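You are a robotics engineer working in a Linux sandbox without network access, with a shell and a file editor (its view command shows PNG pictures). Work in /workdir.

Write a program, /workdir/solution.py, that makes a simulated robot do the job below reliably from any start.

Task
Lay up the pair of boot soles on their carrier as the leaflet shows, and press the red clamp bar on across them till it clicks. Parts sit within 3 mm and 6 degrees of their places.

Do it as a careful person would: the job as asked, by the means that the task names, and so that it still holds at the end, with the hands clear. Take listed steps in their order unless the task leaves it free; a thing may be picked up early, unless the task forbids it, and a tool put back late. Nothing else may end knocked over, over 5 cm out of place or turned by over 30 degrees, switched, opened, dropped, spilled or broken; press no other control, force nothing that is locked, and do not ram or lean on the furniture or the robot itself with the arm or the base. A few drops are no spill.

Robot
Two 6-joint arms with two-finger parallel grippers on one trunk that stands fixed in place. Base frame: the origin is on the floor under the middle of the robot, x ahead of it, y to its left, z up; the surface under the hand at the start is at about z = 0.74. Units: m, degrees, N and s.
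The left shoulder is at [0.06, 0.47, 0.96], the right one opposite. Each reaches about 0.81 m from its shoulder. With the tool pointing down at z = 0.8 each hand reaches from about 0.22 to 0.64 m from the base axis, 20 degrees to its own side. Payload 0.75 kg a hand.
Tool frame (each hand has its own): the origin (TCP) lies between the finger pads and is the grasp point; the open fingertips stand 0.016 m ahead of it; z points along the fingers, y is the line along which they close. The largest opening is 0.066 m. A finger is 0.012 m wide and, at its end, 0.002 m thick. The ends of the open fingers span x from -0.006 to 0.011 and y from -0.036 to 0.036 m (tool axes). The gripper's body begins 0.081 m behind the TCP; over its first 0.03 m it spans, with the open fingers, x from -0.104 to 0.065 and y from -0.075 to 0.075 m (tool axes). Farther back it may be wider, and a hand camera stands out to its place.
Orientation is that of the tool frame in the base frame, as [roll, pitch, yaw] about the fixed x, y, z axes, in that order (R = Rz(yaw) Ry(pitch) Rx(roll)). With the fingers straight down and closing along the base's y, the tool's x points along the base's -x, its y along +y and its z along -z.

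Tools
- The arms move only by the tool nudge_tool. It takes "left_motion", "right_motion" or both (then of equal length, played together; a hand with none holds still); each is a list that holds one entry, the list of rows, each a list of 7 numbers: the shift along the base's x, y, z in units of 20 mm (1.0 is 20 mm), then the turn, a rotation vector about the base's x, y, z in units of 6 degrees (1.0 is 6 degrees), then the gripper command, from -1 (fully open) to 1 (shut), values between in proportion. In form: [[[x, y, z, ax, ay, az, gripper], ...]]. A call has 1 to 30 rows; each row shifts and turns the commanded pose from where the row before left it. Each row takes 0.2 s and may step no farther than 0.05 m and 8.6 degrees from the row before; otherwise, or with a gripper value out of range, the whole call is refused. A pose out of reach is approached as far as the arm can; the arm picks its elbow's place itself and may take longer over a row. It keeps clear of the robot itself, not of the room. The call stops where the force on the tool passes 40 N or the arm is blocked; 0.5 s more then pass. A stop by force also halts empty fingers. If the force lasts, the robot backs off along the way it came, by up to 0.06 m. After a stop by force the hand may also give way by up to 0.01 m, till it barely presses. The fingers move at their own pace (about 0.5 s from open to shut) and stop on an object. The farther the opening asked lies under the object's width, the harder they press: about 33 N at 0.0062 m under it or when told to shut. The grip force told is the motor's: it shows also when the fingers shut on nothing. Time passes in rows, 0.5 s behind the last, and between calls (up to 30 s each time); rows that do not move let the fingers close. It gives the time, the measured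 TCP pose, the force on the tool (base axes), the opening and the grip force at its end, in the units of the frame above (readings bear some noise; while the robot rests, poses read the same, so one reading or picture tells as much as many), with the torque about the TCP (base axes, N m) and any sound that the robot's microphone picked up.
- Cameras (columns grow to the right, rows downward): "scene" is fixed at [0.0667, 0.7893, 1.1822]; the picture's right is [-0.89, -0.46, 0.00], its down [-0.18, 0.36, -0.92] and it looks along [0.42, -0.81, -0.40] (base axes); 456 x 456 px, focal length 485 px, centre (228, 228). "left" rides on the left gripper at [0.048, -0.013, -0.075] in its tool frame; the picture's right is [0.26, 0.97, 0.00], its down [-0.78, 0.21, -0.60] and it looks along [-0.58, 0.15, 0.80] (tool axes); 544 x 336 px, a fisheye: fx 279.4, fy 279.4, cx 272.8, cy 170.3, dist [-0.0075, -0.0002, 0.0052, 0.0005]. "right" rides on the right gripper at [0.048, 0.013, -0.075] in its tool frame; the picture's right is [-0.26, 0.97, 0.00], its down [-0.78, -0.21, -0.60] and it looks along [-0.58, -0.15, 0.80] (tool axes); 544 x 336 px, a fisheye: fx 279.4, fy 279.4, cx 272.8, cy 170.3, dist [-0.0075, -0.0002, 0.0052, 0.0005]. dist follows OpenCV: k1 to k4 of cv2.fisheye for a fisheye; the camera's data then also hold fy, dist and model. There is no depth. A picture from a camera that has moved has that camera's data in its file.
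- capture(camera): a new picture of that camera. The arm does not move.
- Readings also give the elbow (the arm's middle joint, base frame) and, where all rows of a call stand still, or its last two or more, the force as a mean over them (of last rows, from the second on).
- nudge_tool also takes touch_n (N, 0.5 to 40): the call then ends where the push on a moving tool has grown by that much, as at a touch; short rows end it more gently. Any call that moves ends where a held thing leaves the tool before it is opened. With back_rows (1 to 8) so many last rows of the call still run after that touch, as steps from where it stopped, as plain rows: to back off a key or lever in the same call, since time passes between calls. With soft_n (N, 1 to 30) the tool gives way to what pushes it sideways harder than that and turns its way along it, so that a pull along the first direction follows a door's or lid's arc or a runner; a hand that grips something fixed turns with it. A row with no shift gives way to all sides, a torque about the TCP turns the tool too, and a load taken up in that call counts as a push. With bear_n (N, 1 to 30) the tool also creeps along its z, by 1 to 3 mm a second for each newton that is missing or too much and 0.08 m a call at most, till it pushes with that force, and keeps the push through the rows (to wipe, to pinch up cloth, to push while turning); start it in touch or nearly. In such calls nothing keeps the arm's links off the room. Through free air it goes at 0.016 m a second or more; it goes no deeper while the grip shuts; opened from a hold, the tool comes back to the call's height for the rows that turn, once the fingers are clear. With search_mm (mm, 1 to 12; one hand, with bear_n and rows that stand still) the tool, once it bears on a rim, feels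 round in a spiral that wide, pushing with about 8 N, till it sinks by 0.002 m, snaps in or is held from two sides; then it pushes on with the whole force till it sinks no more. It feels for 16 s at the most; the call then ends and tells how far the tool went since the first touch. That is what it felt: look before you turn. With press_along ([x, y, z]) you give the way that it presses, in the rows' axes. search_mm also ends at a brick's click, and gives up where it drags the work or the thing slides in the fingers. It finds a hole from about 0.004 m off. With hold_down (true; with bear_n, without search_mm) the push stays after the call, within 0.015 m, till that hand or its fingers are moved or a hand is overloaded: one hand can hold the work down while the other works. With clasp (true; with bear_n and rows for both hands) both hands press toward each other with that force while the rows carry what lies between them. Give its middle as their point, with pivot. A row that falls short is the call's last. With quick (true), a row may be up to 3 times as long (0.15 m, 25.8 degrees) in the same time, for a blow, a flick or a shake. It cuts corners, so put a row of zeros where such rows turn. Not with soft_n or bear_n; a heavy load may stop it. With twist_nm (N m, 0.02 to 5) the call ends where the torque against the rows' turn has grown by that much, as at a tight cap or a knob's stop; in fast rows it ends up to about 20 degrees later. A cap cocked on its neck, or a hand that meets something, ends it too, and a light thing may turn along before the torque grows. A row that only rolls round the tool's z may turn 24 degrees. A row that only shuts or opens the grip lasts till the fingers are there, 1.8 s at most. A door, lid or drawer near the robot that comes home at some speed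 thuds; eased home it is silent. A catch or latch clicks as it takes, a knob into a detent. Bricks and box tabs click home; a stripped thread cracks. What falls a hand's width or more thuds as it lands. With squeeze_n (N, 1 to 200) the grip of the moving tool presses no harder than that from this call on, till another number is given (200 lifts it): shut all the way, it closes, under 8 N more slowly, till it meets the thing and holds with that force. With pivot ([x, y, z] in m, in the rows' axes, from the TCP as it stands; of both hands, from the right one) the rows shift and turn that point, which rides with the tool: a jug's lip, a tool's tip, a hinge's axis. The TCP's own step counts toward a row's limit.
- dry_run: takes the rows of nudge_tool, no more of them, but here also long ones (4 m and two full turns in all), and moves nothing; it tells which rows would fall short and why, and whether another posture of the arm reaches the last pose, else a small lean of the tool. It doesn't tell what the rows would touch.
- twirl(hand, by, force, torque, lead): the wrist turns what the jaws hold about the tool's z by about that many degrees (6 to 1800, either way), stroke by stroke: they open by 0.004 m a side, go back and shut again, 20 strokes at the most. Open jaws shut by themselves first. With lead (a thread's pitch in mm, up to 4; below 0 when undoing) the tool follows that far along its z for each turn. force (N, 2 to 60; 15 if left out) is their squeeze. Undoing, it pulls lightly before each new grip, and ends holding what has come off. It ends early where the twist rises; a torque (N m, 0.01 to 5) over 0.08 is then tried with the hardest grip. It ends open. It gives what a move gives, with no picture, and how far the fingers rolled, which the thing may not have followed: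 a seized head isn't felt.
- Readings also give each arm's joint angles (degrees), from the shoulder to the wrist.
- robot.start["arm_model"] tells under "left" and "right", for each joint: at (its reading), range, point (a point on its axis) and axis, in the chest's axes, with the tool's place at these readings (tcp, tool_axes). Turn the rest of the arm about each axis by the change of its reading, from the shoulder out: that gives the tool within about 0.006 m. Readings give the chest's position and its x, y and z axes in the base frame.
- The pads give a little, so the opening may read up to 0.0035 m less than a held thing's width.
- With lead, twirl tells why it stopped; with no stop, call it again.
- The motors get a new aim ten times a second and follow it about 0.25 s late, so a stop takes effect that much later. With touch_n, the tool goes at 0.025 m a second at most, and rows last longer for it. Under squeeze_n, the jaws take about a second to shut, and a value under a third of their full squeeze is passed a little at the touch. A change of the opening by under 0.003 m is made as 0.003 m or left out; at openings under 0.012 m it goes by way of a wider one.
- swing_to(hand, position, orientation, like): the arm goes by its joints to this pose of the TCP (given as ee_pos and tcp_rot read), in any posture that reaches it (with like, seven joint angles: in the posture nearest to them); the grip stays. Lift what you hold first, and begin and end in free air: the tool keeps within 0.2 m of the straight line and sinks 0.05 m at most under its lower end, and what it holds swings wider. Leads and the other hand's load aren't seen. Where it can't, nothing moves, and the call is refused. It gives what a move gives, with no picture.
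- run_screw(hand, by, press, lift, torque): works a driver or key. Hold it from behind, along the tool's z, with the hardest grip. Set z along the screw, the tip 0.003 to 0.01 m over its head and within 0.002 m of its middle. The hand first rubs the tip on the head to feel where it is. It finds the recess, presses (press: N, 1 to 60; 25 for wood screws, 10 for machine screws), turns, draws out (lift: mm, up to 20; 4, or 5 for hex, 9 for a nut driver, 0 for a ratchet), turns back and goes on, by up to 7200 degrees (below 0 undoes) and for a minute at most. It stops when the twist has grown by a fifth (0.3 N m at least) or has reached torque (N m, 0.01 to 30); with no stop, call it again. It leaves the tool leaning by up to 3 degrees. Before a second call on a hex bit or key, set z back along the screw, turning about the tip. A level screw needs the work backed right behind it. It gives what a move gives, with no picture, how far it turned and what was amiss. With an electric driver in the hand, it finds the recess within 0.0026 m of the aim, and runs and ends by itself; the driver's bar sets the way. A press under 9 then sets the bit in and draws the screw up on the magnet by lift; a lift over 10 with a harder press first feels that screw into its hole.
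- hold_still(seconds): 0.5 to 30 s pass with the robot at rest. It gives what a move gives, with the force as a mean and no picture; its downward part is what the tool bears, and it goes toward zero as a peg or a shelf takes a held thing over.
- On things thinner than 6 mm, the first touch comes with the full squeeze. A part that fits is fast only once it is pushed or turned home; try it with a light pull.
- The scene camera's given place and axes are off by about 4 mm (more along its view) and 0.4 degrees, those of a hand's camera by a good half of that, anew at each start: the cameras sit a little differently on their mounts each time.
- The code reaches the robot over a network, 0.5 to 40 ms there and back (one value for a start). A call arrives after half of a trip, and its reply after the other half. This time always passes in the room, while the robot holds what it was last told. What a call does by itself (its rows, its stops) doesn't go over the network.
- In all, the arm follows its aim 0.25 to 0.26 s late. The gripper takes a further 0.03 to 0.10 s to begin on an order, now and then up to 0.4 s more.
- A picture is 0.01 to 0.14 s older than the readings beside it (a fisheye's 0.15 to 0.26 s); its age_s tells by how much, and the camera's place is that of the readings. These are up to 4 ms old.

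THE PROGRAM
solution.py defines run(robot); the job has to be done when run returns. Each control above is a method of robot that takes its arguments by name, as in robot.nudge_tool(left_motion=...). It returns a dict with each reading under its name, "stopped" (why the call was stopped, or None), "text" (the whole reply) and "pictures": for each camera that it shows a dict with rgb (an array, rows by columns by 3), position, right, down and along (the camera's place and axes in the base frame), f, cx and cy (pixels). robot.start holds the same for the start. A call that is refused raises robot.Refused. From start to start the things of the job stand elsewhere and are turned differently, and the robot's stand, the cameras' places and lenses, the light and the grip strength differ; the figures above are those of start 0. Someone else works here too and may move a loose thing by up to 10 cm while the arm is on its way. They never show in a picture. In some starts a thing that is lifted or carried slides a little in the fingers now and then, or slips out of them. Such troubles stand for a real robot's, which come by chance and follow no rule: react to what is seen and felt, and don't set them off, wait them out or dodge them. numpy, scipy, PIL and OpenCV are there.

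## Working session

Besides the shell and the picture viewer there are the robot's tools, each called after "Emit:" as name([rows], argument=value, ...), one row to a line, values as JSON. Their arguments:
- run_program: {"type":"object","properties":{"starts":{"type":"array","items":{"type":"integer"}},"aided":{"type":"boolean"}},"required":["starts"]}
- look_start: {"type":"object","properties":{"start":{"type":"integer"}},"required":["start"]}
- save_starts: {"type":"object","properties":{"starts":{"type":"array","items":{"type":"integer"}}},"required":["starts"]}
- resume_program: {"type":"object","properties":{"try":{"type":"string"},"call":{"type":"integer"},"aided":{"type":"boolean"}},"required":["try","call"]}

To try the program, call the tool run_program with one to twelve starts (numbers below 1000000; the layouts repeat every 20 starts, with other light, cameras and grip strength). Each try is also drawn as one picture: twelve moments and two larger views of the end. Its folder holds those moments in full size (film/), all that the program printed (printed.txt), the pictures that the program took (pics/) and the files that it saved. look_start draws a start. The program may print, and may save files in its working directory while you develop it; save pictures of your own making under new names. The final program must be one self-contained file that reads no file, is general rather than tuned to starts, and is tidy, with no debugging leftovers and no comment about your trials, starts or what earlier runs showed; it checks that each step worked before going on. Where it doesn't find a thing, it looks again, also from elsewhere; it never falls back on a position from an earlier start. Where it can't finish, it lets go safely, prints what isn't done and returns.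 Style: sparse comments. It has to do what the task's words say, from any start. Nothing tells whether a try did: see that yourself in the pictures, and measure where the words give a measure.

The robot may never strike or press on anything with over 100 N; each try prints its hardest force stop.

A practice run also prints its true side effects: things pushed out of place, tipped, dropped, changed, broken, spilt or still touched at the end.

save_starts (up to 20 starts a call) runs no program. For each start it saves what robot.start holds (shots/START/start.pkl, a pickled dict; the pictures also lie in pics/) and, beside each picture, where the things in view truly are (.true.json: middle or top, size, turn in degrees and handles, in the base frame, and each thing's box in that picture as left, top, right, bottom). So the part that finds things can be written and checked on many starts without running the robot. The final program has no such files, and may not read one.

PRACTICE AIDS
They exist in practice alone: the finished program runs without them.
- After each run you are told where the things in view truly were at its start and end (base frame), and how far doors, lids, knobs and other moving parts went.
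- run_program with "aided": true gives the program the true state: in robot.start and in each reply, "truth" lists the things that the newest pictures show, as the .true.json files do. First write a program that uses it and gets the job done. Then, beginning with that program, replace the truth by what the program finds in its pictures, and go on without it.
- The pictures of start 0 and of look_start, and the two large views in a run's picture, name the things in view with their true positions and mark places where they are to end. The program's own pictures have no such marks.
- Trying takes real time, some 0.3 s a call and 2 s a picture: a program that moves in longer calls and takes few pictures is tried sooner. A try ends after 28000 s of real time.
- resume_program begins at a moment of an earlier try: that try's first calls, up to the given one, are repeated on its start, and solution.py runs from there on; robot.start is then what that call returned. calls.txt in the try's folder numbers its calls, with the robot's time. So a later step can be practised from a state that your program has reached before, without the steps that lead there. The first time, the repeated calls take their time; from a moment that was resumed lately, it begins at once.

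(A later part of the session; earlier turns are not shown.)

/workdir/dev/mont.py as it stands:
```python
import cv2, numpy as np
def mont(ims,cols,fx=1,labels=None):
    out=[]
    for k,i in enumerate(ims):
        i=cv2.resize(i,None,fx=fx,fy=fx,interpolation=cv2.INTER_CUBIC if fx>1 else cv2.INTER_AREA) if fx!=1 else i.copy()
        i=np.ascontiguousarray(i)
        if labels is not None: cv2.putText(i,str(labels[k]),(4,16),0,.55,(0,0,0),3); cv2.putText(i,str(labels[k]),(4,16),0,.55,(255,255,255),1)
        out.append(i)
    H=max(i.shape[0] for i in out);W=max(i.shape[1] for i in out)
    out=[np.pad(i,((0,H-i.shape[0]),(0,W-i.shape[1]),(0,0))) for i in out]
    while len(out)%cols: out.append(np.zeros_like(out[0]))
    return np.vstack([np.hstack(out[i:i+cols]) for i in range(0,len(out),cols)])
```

View /workdir/v/a.png

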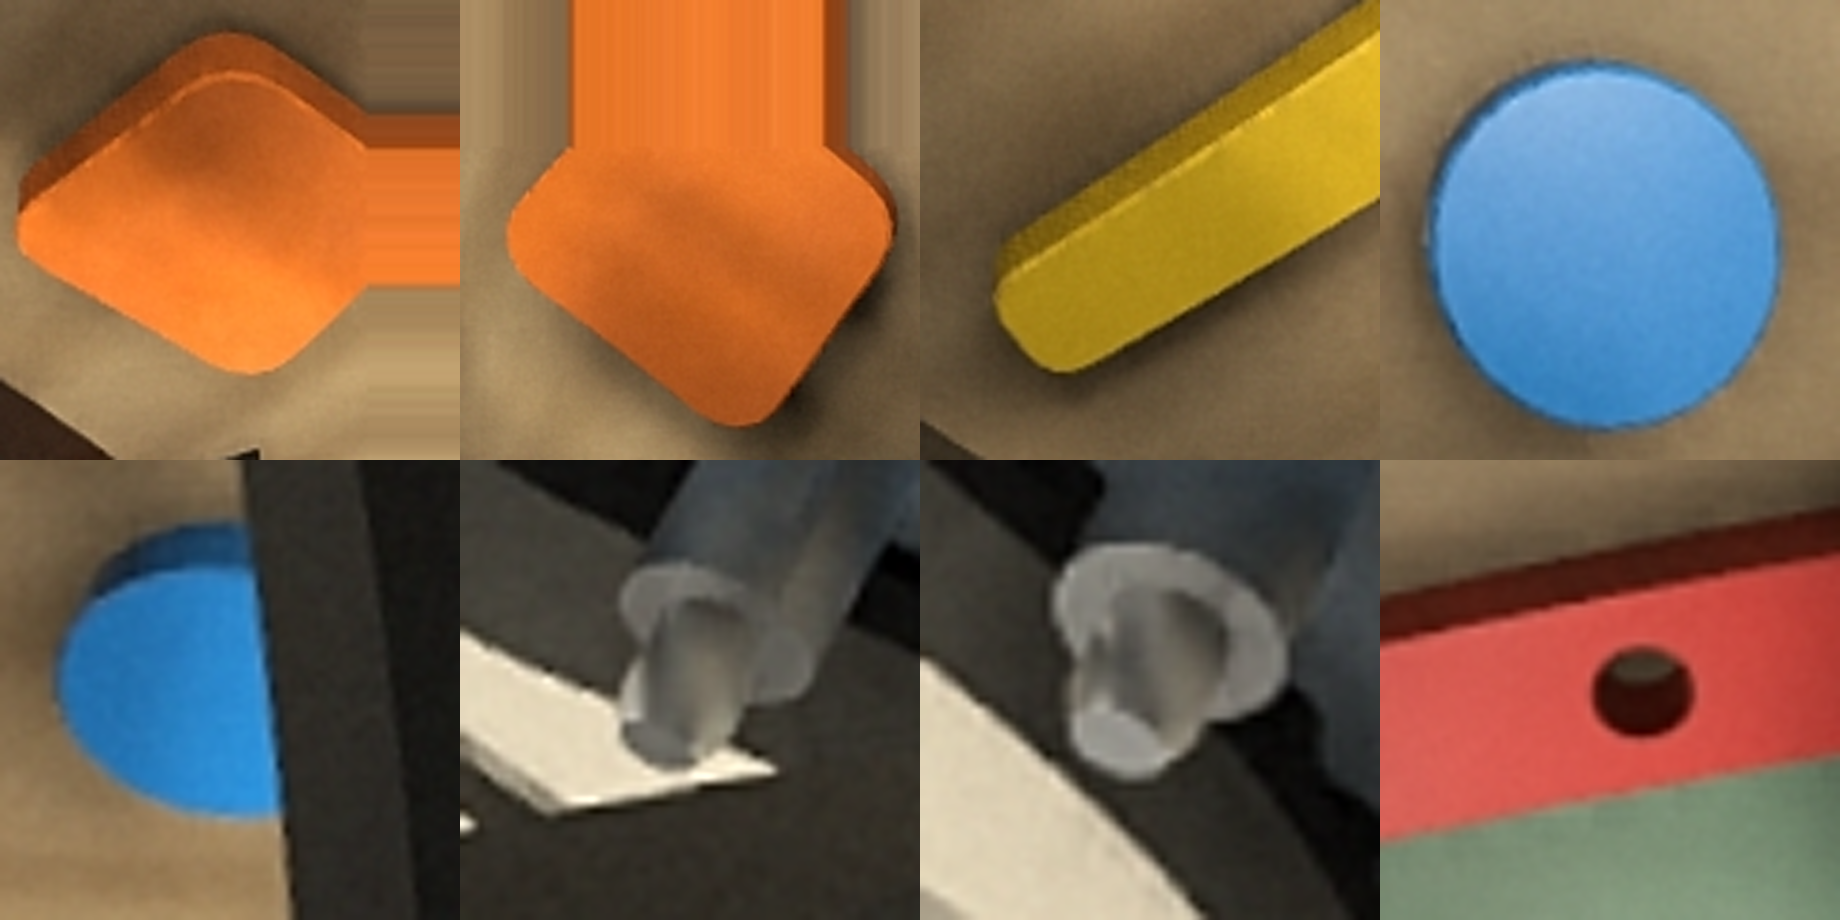

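```bash
cd /workdir; ls; ls dev runs; cat dev/kin.py dev/base.py
```

```text
dev
kin0.py
pics
runs
shots
solution.py
start0
v
dev:
a1.py
base.py
cam0.py
car.pkl
e1.py
e2.py
fitcar.py
fitlib.py
fitpart.py
kin.py
mont.py
plot.py
t.py

runs:
002_start0
003_start0
004_start0
import numpy as np
from scipy.spatial.transform import Rotation as Rot

SHOULDER = {'left': np.array([0.06, 0.47, 0.96]), 'right': np.array([0.06, -0.47, 0.96])}
UPPER, FORE, HAND = np.hypot(0.05955, 0.3), 0.3, 0.1998
KINK = np.arctan2(0.05955, 0.3)
def Rx(a): return Rot.from_euler('x', a, degrees=True).as_matrix()
def Ry(a): return Rot.from_euler('y', a, degrees=True).as_matrix()
def Rz(a): return Rot.from_euler('z', a, degrees=True).as_matrix()
def mk(R, p):
    T = np.eye(4); T[:3, :3] = R; T[:3, 3] = p
    return T
def fk(h, q):
    R1 = Rz(q[0]); a = np.radians(q[1]) + KINK; b = np.radians(q[1] + q[2])
    W = SHOULDER[h] + R1 @ np.array([UPPER*np.sin(a) + FORE*np.sin(b), 0, UPPER*np.cos(a) + FORE*np.cos(b)])
    R = R1 @ Ry(q[1] + q[2]) @ Rz(q[3]) @ Ry(q[4]) @ Rz(q[5])
    return mk(R, W + HAND*R[:, 2])
def ik(h, T):
    W = T[:3, 3] - HAND*T[:3, 2] - SHOULDER[h]
    q1 = np.degrees(np.arctan2(W[1], W[0])); r = np.hypot(W[0], W[1])
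    c = (r*r + W[2]**2 - UPPER**2 - FORE**2)/(2*UPPER*FORE)
    if abs(c) > 1: return None
    e = np.arccos(c)
    a = np.arctan2(r, W[2]) - np.arctan2(FORE*np.sin(e), UPPER + FORE*np.cos(e))
    q2, q3 = np.degrees(a - KINK), np.degrees(e + KINK)
    M = (Rz(q1) @ Ry(q2 + q3)).T @ T[:3, :3]
    return np.array([q1, q2, q3, np.degrees(np.arctan2(M[1, 2], M[0, 2])), np.degrees(np.arccos(np.clip(M[2, 2], -1, 1))), np.degrees(np.arctan2(M[2, 1], -M[2, 0]))])
def tool(r, h):
    return mk(Rot.from_euler('xyz', r[h+'_tcp_rot'], degrees=True).as_matrix(), r[h+'_ee_pos'])
def joints(r, h):
    q = np.array(r[h+'_joint angles'])[[0, 1, 3, 4, 5, 6]]
    return q*([-1, 1, 1, -1, 1, -1] if h == 'left' else 1)
DOWN = np.diag([-1., 1, -1])
def lean(h, p, tilt, spin=0):
    az = np.degrees(np.arctan2(p[1]-SHOULDER[h][1], p[0]-SHOULDER[h][0]))
    return mk(Rz(az) @ Ry(-tilt) @ Rz(spin) @ DOWN, p)
def mount(h):
    s = 1 if h == 'left' else -1
    M = np.array([[0.26*s, 0.97, 0], [-0.78, 0.21*s, -0.60], [-0.58, 0.15*s, 0.80]]).T
    u, _, v = np.linalg.svd(M)
    return mk(u @ v, [0.048, -0.013*s, -0.075])
import pickle
class Bot:
    def __init__(s, robot):
        s.robot=robot; s.r=robot.start; s.cmd={h:tool(s.r,h) for h in SHOULDER}; s.g={h:-1 for h in SHOULDER}; s.log=[]
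    def go(s,h,T,g=None,still=0,step=0.03,**kw):
        if g is not None: s.g[h]=g
        C=s.cmd[h]; d=T[:3,3]-C[:3,3]; q0,q1=ik(h,C),ik(h,T)
        n=int(max(np.ceil(np.linalg.norm(d)/step),1))
        while True:
            Rs=[fk(h,q0+(q1-q0)*k/n)[:3,:3] for k in range(n+1)]
            ws=[Rot.from_matrix(Rs[k+1]@Rs[k].T).as_rotvec(degrees=True) for k in range(n)]
            if max(np.linalg.norm(w) for w in ws)<8.3: break
            n+=1
        rows=[[float(x) for x in [*(d/n/0.02),*(w/6),s.g[h]]] for w in ws]+[[0,0,0,0,0,0,s.g[h]]]*still
        while len(rows)>30:
            s.robot.nudge_tool(**{h+'_motion':[rows[:20]]},**kw); rows=rows[20:]
        r=s.robot.nudge_tool(**{h+'_motion':[rows]},**kw); r.pop('truth',None)
        s.r=r; s.cmd[h]=T.copy(); s.log.append(('go',h,T.copy(),r))
        M=tool(r,h); qc=ik(h,T)
        print('go',h,T[:3,3].round(4),'err',((M[:3,3]-T[:3,3])*1000).round(1),'q',joints(r,h),'dq',None if qc is None else (ik(h,M)-qc).round(2),r[h+'_force'],r['stopped'] or '',r['clock'])
        return r
    def cap(s,c):
        r=s.robot.capture(camera=c); s.log.append(('cap',c,r['pictures'][c],s.r,r.get('truth')))
    def save(s): pickle.dump(s.log,open('log.pkl','wb'))
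def sh(T,d):
    T=T.copy(); T[:3,3]+=d; return T
```

```bash
cd /workdir; cat dev/cam0.py dev/fitlib.py dev/fitcar.py
```

```text
import cv2, pickle, numpy as np
from scipy.spatial.transform import Rotation as Rot
exec(open('/workdir/dev/kin.py').read()); exec(open('/workdir/dev/mont.py').read())
np.set_printoptions(precision=4,suppress=True,linewidth=170)
def campose(p):
    u,_,v=np.linalg.svd(np.array([p['right'],p['down'],p['along']]).T)
    return mk(u@v,p['position'])
def proj(p,T,X):
    c=(X-T[:3,3])@T[:3,:3]
    if 'dist' not in p: return c[...,:2]/c[...,2:]*p['f']+[p['cx'],p['cy']]
    r=np.hypot(c[...,0],c[...,1])+1e-12; t=np.arctan2(r,c[...,2]); k=p['dist']; t2=t*t
    td=t*(1+t2*(k[0]+t2*(k[1]+t2*(k[2]+t2*k[3]))))
    return c[...,:2]*(td/r)[...,None]*[p['f'],p['fy']]+[p['cx'],p['cy']]
def rays(p,uv):
    x=(np.array(uv,float)-[p['cx'],p['cy']])/p['f']
    if 'dist' not in p: return np.concatenate([x,np.ones_like(x[...,:1])],-1)
    td=np.linalg.norm(x,axis=-1)+1e-12; t=td.copy(); k=p['dist']
    for _ in range(5): t2=t*t; t=td/(1+t2*(k[0]+t2*(k[1]+t2*(k[2]+t2*k[3]))))
    return np.concatenate([x*(np.sin(t)/td)[...,None],np.cos(t)[...,None]],-1)
def onplane(p,T,uv,z):
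    d=rays(p,uv)@T[:3,:3].T
    return T[:3,3]+d*((z-T[2,3])/d[...,2])[...,None]
def rect(p,T,z,xr,yr,res,grid=0.01,org=(0,0)):
    # columns = x, rows = -y
    xs=np.arange(xr[0],xr[1],res); ys=np.arange(yr[1],yr[0],-res)
    X=np.stack([*np.meshgrid(xs+org[0],ys+org[1]),np.full((len(ys),len(xs)),z)],-1)
    uv=proj(p,T,X).astype(np.float32)
    im=cv2.remap(np.ascontiguousarray(p['rgb'][...,::-1]),uv[...,0],uv[...,1],cv2.INTER_CUBIC)
    if grid:
        for x in np.arange(np.ceil(xr[0]/grid)*grid,xr[1],grid):
            for y in np.arange(np.ceil(yr[0]/grid)*grid,yr[1],grid):
                cv2.circle(im,(int(round((x-xr[0])/res)),int(round((yr[1]-y)/res))),1,(0,0,255),-1)
            if round(x/grid)%2==0: cv2.putText(im,f'{x*1000:.0f}',(int((x-xr[0])/res)-10,12),0,.4,(0,255,255))
        for y in np.arange(np.ceil(yr[0]/grid)*grid,yr[1],grid): cv2.putText(im,f'{y*1000:.0f}',(0,int((yr[1]-y)/res)+4),0,.4,(0,255,255))
    return im
def caps(run): return [l for l in pickle.load(open(f'/workdir/runs/{run}/log.pkl','rb')) if l[0]=='cap']
exec(open('/workdir/dev/cam0.py').read())
from scipy.interpolate import CubicSpline
from scipy.ndimage import map_coordinates, gaussian_filter1d
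def resample(P,step,closed):
    if closed: P=np.vstack([P,P[:1]])
    s=np.r_[0,np.cumsum(np.linalg.norm(np.diff(P,axis=0),axis=1))]
    n=step if isinstance(step,int) else int(s[-1]/step)
    t=np.linspace(0,s[-1],n,endpoint=not closed)
    return np.stack([np.interp(t,s,P[:,k]) for k in range(P.shape[1])],1)
def spline(C,n,closed):
    C=np.array(C,float)
    if closed: C=np.vstack([C,C[:1]])
    s=np.r_[0,np.cumsum(np.linalg.norm(np.diff(C,axis=0),axis=1))]
    return CubicSpline(s,C,bc_type='periodic' if closed else 'not-a-knot')(np.linspace(0,s[-1],n,endpoint=not closed))
def rounded(V,r,n):
    V=np.array(V,float); out=[]
    for i in range(len(V)):
        a,b,c=V[i-1],V[i],V[(i+1)%len(V)]
        u=(a-b)/np.linalg.norm(a-b); v=(c-b)/np.linalg.norm(c-b); h=np.arccos(u@v)/2
        m=b+(u+v)/np.linalg.norm(u+v)*r/np.sin(h); p=b+u*r/np.tan(h)-m
        t=np.arctan2(p[1],p[0])+np.linspace(0,np.pi-2*h,12)
        out.append(m+r*np.c_[np.cos(t),np.sin(t)])
    return resample(np.vstack(out),n,True)
def rot2(P,a,c): 
    a=np.radians(a); return P@np.array([[np.cos(a),np.sin(a)],[-np.sin(a),np.cos(a)]])+c
def normals2(P,closed):
    t=np.roll(P,-1,0)-np.roll(P,1,0) if closed else np.gradient(P,axis=0)
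    t=t/np.linalg.norm(t,axis=1)[:,None]; return np.c_[t[:,1],-t[:,0]]
def step(T,d):
    return T@mk(Rot.from_rotvec(d[3:]).as_matrix(),d[:3])
def fingermask(L):
    out={}
    for h in ['left','right']:
        I=np.array([l[2]['rgb'].max(2) for l in L if l[1]==h and l[3][h+'_finger_gap']>0.064])
        out[h]=cv2.dilate((np.percentile(I,85,axis=0)<75).astype(np.uint8),np.ones((9,9)))>0
    return out
def profile(img,uv,n,R,ds=0.5):
    s=np.arange(-R,R+1e-6,ds); P=(uv[:,None]+n[:,None]*s[None,:,None]).astype(np.float32)
    return s,cv2.remap(img,P[...,0],P[...,1],cv2.INTER_CUBIC,borderMode=cv2.BORDER_REPLICATE)
def edge(img,uv,n,R,pol,thr=2.0):
    s,V=profile(img,uv,n,R+1.5)
    g=gaussian_filter1d(V,1.2,axis=1,order=1)*2
    if g.ndim==3: g=np.linalg.norm(g,axis=2)/1.7
    else: g=np.where(pol[:,None]==0,abs(g),g*pol[:,None])
    pk=np.zeros_like(g,bool); pk[:,1:-1]=(g[:,1:-1]>g[:,:-2])&(g[:,1:-1]>=g[:,2:])&(g[:,1:-1]>thr)
    sc=np.where(pk&(abs(s)<=R),np.sqrt(np.clip(g,0,None))*np.exp(-(s/R)**2*1.5),0)
    k=sc.argmax(1).clip(1,len(s)-2); i=np.arange(len(k)); ok=sc[i,k]>0
    a,b,c=g[i,k-1],g[i,k],g[i,k+1]
    return s[k]+0.5*0.5*(a-c)/np.minimum(a-2*b+c,-1e-6)*ok, ok, b
def draw(p,T,X,fx=2,col=(0,0,255),im=None):
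    if im is None: im=cv2.resize(np.ascontiguousarray(p['rgb'][...,::-1]),None,fx=fx,fy=fx,interpolation=cv2.INTER_CUBIC)
    for u in (proj(p,T,X)+.5)*fx-.5:
        if abs(u).max()<5000: cv2.circle(im,(int(u[0]*16),int(u[1]*16)),10,col,-1,cv2.LINE_AA,4)
    return im
exec(open('/workdir/dev/fitlib.py').read())
L=caps('004_start0'); FM=fingermask(L)
views=[0,1,2,3,4,5,6,7,8,9,10,11,12,13,14,15,16,18,39,40,41,42,43]
RIM=np.array([(-149,65.5),(-142,45),(-123,30),(-91,24),(-60,27),(-36,30),(-22,31),(-10,28),(3,23),(39,7),(76,0),(115,7),(145,27),(156,50),(153,63),(133,89),(99,107),(64,113),(30,110),(-1.5,105),(-37.5,105),(-87,108),(-118,103),(-140,88)],float)+[0,9]
HEEL=np.array([(-83,107.7),(-104.6,107.3),(-124,102.2),(-138.6,87.7),(-141.4,74),(-138.6,60.3),(-124,45.8),(-104.6,40.7),(-83,40.3)],float)
TOE=np.array([(79.7,17.2),(94.5,18.6),(115.6,24.8),(132.2,37.8),(140.2,55.4),(137.8,72.3),(126.3,89.1),(108.6,100.8),(90,107.7)],float)
rim0=spline(RIM,240,True); heel0=spline(HEEL,60,False); toe0=spline(TOE,60,False)
def basis(n,k,closed):
    E=np.eye(k)
    if closed: return CubicSpline(np.linspace(0,1,k+1),np.vstack([E,E[:1]]),bc_type='periodic')(np.linspace(0,1,n,endpoint=False))
    return CubicSpline(np.linspace(0,1,k),E)(np.linspace(0,1,n))
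Br,Bh=basis(240,60,True),basis(60,13,False)
P=dict(zf=[775.],zr=[780.],zp=[748.],circ=[-104,75,19.5],slot=[-20,74,-2,92,19.5,6],trap=[73,64,-6,54,44,60,8],rim=np.zeros(60),heel=np.zeros(13),toe=np.zeros(13),rimw=[3.],post=[3,8.,784.])
keys=list(P); sl={}; k=0
for a in keys: sl[a]=slice(k,k+len(P[a])); k+=len(P[a])
x=np.concatenate([np.array(P[a],float) for a in keys])
def curves(x):
    p={a:x[sl[a]] for a in keys}; t=np.linspace(0,2*np.pi,40,endpoint=False); C={}
    zf=p['zf'][0]
    C['circ']=(p['circ'][:2]+p['circ'][2]*np.c_[np.cos(t),np.sin(t)],zf,True,1)
    s=p['slot']; C['slot']=(rot2(rounded([(-s[3]/2,-s[4]/2),(s[3]/2,-s[4]/2),(s[3]/2,s[4]/2),(-s[3]/2,s[4]/2)],s[5],80),s[2],s[:2]),zf,True,1)
    s=p['trap']; C['trap']=(rot2(rounded([(-s[3]/2,-s[4]/2),(s[3]/2,-s[5]/2),(s[3]/2,s[5]/2),(-s[3]/2,s[4]/2)],s[6],70),s[2],s[:2]),zf,True,1)
    rim=rim0+normals2(rim0,True)*(Br@p['rim'])[:,None]
    C['rim']=(rim,p['zr'][0],True,-1)
    C['rimin']=(rim-normals2(rim,True)*p['rimw'][0],p['zr'][0],True,1)
    C['heel']=(heel0+normals2(heel0,False)*(Bh@p['heel'])[:,None],zf,False,-1)
    C['toe']=(toe0+normals2(toe0,False)*(Bh@p['toe'])[:,None],zf,False,-1)
    return p,C
def model(x,full=True):
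    p,C=curves(x); X=[];N=[];pol=[];nm=[]
    for m in (1,-1):
        for a,(Q,z,cl,po) in C.items():
            n=normals2(Q,cl); X.append(np.c_[Q*[1,m],np.full(len(Q),z)]); N.append(np.c_[n*[1,m],np.zeros(len(Q))]); pol+=[po]*len(Q); nm+=[a]*len(Q)
    Q=rounded([(-165,-135),(165,-135),(165,135),(-165,135)],1,200); X.append(np.c_[Q,np.full(200,p['zp'][0])]); N.append(np.c_[normals2(Q,True),np.zeros(200)]); pol+=[0]*200; nm+=['plate']*200
    t=np.linspace(0,2*np.pi,20,endpoint=False); n=np.c_[np.cos(t),np.sin(t)]
    X.append(np.c_[n*p['post'][1]+[p['post'][0],0],np.full(20,p['post'][2])]); N.append(np.c_[n,np.zeros(20)]); pol+=[-1]*20; nm+=['post']*20
    return np.vstack(X)/1000+[.488,0,0],np.vstack(N),np.array(pol),np.array(nm)
def visible(x,X,N,nm,T):
    p,C=curves(x); c=T[:3,3]; ok=np.ones(len(X),bool); zr=p['zr'][0]/1000
    up=X+(c-X)*((zr-X[:,2])/(c[2]-X[:,2]))[:,None]; up=(up[:,:2]-[.488,0])*1000; up[:,1]=abs(up[:,1])
    rin=C['rimin'][0].astype(np.float32); ro=C['rim'][0].astype(np.float32)
    facing=((c-X)*N).sum(1)/(c[2]-X[:,2])
    for i in np.where((nm=='heel')|(nm=='toe'))[0]: ok[i]=cv2.pointPolygonTest(rin,tuple(up[i]),True)>1.2
    for i in np.where(nm=='plate')[0]:
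        lo=(X[i,:2]-[.488,0])*1000; lo[1]=abs(lo[1])
        ok[i]=min(-cv2.pointPolygonTest(ro,tuple(up[i]*a+lo*(1-a)),True) for a in (1,.5))>4 and facing[i]<0
    ok&=~((nm=='rimin')&(facing>-0.25))
    return ok
def measure(v,T,x,R,use):
    l=L[v]; p=l[2]; X,N,pol,nm=model(x)
    uv=proj(p,T,X); t=proj(p,T,X+np.c_[-N[:,1],N[:,0],N[:,2]]*1e-4)-uv; o=proj(p,T,X+N*1e-4)-uv
    n=np.c_[t[:,1],-t[:,0]]; n/=np.linalg.norm(n,axis=1)[:,None]; n*=np.sign((n*o).sum(1))[:,None]
    ok=(uv>4).all(1)&(uv<[539,331]).all(1)&np.isin(nm,use)&visible(x,X,N,nm,T)&((n*o).sum(1)*10>0.55)
    ui=uv.round().astype(int).clip(0,[543,335]); ok&=~FM[l[1]][ui[:,1],ui[:,0]]
    img=p['rgb'].astype(np.float32)
    d,f,g=edge(img.mean(2),uv,n,R,pol); d2,f2,g2=edge(img,uv,n,R,pol,4)
    d=np.where(pol==0,d2,d); f=np.where(pol==0,f2,f)
    i=np.where(ok&f)[0]; return i,uv[i]+n[i]*d[i,None],n[i],ok.sum()
def jac(p,T,X,n):
    u=proj(p,T,X); return np.stack([((proj(p,step(T,np.eye(6)[k]*1e-6),X)-u)*n).sum(1)/1e-6 for k in range(6)],1)
if __name__=='__main__':
  Ts={}; xo=pickle.load(open('dev/car.pkl','rb'))[0]; x[:sl['rim'].stop]=xo[:sl['rim'].stop]; x[-4:]=xo[-4:]
  use=['circ','slot','trap','rim','heel','toe']
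  for v in views:
    p=L[v][2]; T0=campose(p); e=([.004,.0035,-.001],[1.2,1.25,.2]) if L[v][1]=='left' else ([0,.002,-.004],[-1.65,-3.6,3]); T0=mk(Rot.from_rotvec(e[1],degrees=True).as_matrix()@T0[:3,:3],T0[:3,3]+e[0]); X,N,pol,nm=model(x); best=None
    g=cv2.GaussianBlur(np.log(p['rgb'].mean(2).astype(np.float32)+20),(0,0),2.5); gx=cv2.Sobel(g,-1,1,0); gy=cv2.Sobel(g,-1,0,1); gx[FM[L[v][1]]]=0; gy[FM[L[v][1]]]=0
    s=np.isin(nm,use)
    for dx in np.arange(-.008,.0081,.002):
      for dy in np.arange(-.008,.0081,.002):
        T=T0.copy(); T[:2,3]+=[dx,dy]; uv=proj(p,T,X[s]); n=proj(p,T,X[s]+N[s]*1e-4)-uv; n/=np.linalg.norm(n,axis=1)[:,None]
        u=uv.round().astype(int); k=(u>=0).all(1)&(u<[544,336]).all(1); u=u[k]
        sc=np.tanh((gx[u[:,1],u[:,0]]*n[k,0]+gy[u[:,1],u[:,0]]*n[k,1])*pol[s][k]/.3).sum()
        if best is None or sc>best[0]: best=(sc,T)
    T=best[1]
    for R in [10,8,8,6,6,4,4,4]:
        i,uv,n,tot=measure(v,T,x,R,use); r=((uv-proj(p,T,X[i]))*n).sum(1); J=jac(p,T,X[i],n); w=1/(1+(r/(R/3))**2)
        T=step(T,np.linalg.solve((J.T*w)@J+np.diag([1e4]*3+[1e3]*3),(J.T*w)@r))
    Ts[v]=T; print(v,len(i),tot,np.median(abs(r)).round(2))
  for it,R in enumerate([3,3,3,3,3,3,3,2,2,2,2,2,2,1.5,1.5,1.5,1.5]):
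    if it>=3: use=['circ','slot','trap','rim','heel','toe','plate','rimin','post']
    nx=len(x); H=np.zeros((nx+6*len(views),)*2); b=np.zeros(len(H)); X,N,pol,nm=model(x)
    dX=np.stack([(model(x+np.eye(nx)[k]*1e-3)[0]-X)/1e-3 for k in range(nx)],-1); rs=[];nms=[]
    for a,v in enumerate(views):
        p=L[v][2];T=Ts[v]; i,uv,n,tot=measure(v,T,x,R if it not in(3,4) else R,use)
        if it in(3,4,5):
            i2,uv2,n2,_=measure(v,T,x,12,['plate','post']); k=~np.isin(nm[i],['plate','post']); i=np.r_[i[k],i2]; uv=np.vstack([uv[k],uv2]); n=np.vstack([n[k],n2])
        u=proj(p,T,X[i]); r=((uv-u)*n).sum(1); G=np.stack([((proj(p,T,X[i]+np.eye(3)[k]*1e-6)-u)*n).sum(1)/1e-6 for k in range(3)],1)
        J=np.hstack([np.einsum('ij,ijk->ik',G,dX[i]),jac(p,T,X[i],n)]); w=1/(1+(r/(R/4))**2)
        idx=np.r_[:nx,nx+6*a:nx+6*a+6]; H[np.ix_(idx,idx)]+=(J.T*w)@J; b[idx]+=(J.T*w)@r; rs.append(r); nms.append(nm[i])
    H+=np.diag(np.r_[np.full(nx,.05),np.tile([1e3]*3+[1e2]*3,len(views))]); H[2,2]+=1e9
    d=np.linalg.solve(H,b); x=x+d[:nx]
    for a,v in enumerate(views): Ts[v]=step(Ts[v],d[nx+6*a:nx+6*a+6])
    rs=np.concatenate(rs); nms=np.concatenate(nms); print(it,{a:(np.median(abs(rs[nms==a])).round(2).item()) for a in use})
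  for a in keys: print(a,x[sl[a]].round(2))
  pickle.dump((x,Ts),open('dev/car.pkl','wb'))
  for v in views:
    T0=campose(L[v][2]); print(v,((Ts[v][:3,3]-T0[:3,3])*1000).round(1),Rot.from_matrix(Ts[v][:3,:3]@T0[:3,:3].T).as_rotvec(degrees=True).round(2))
  X,N,pol,nm=model(x)
  cv2.imwrite('v/a.png',mont([draw(L[v][2],Ts[v],X[visible(x,X,N,nm,Ts[v])],1.7) for v in [3,6,12,14,16,41]],2))
```

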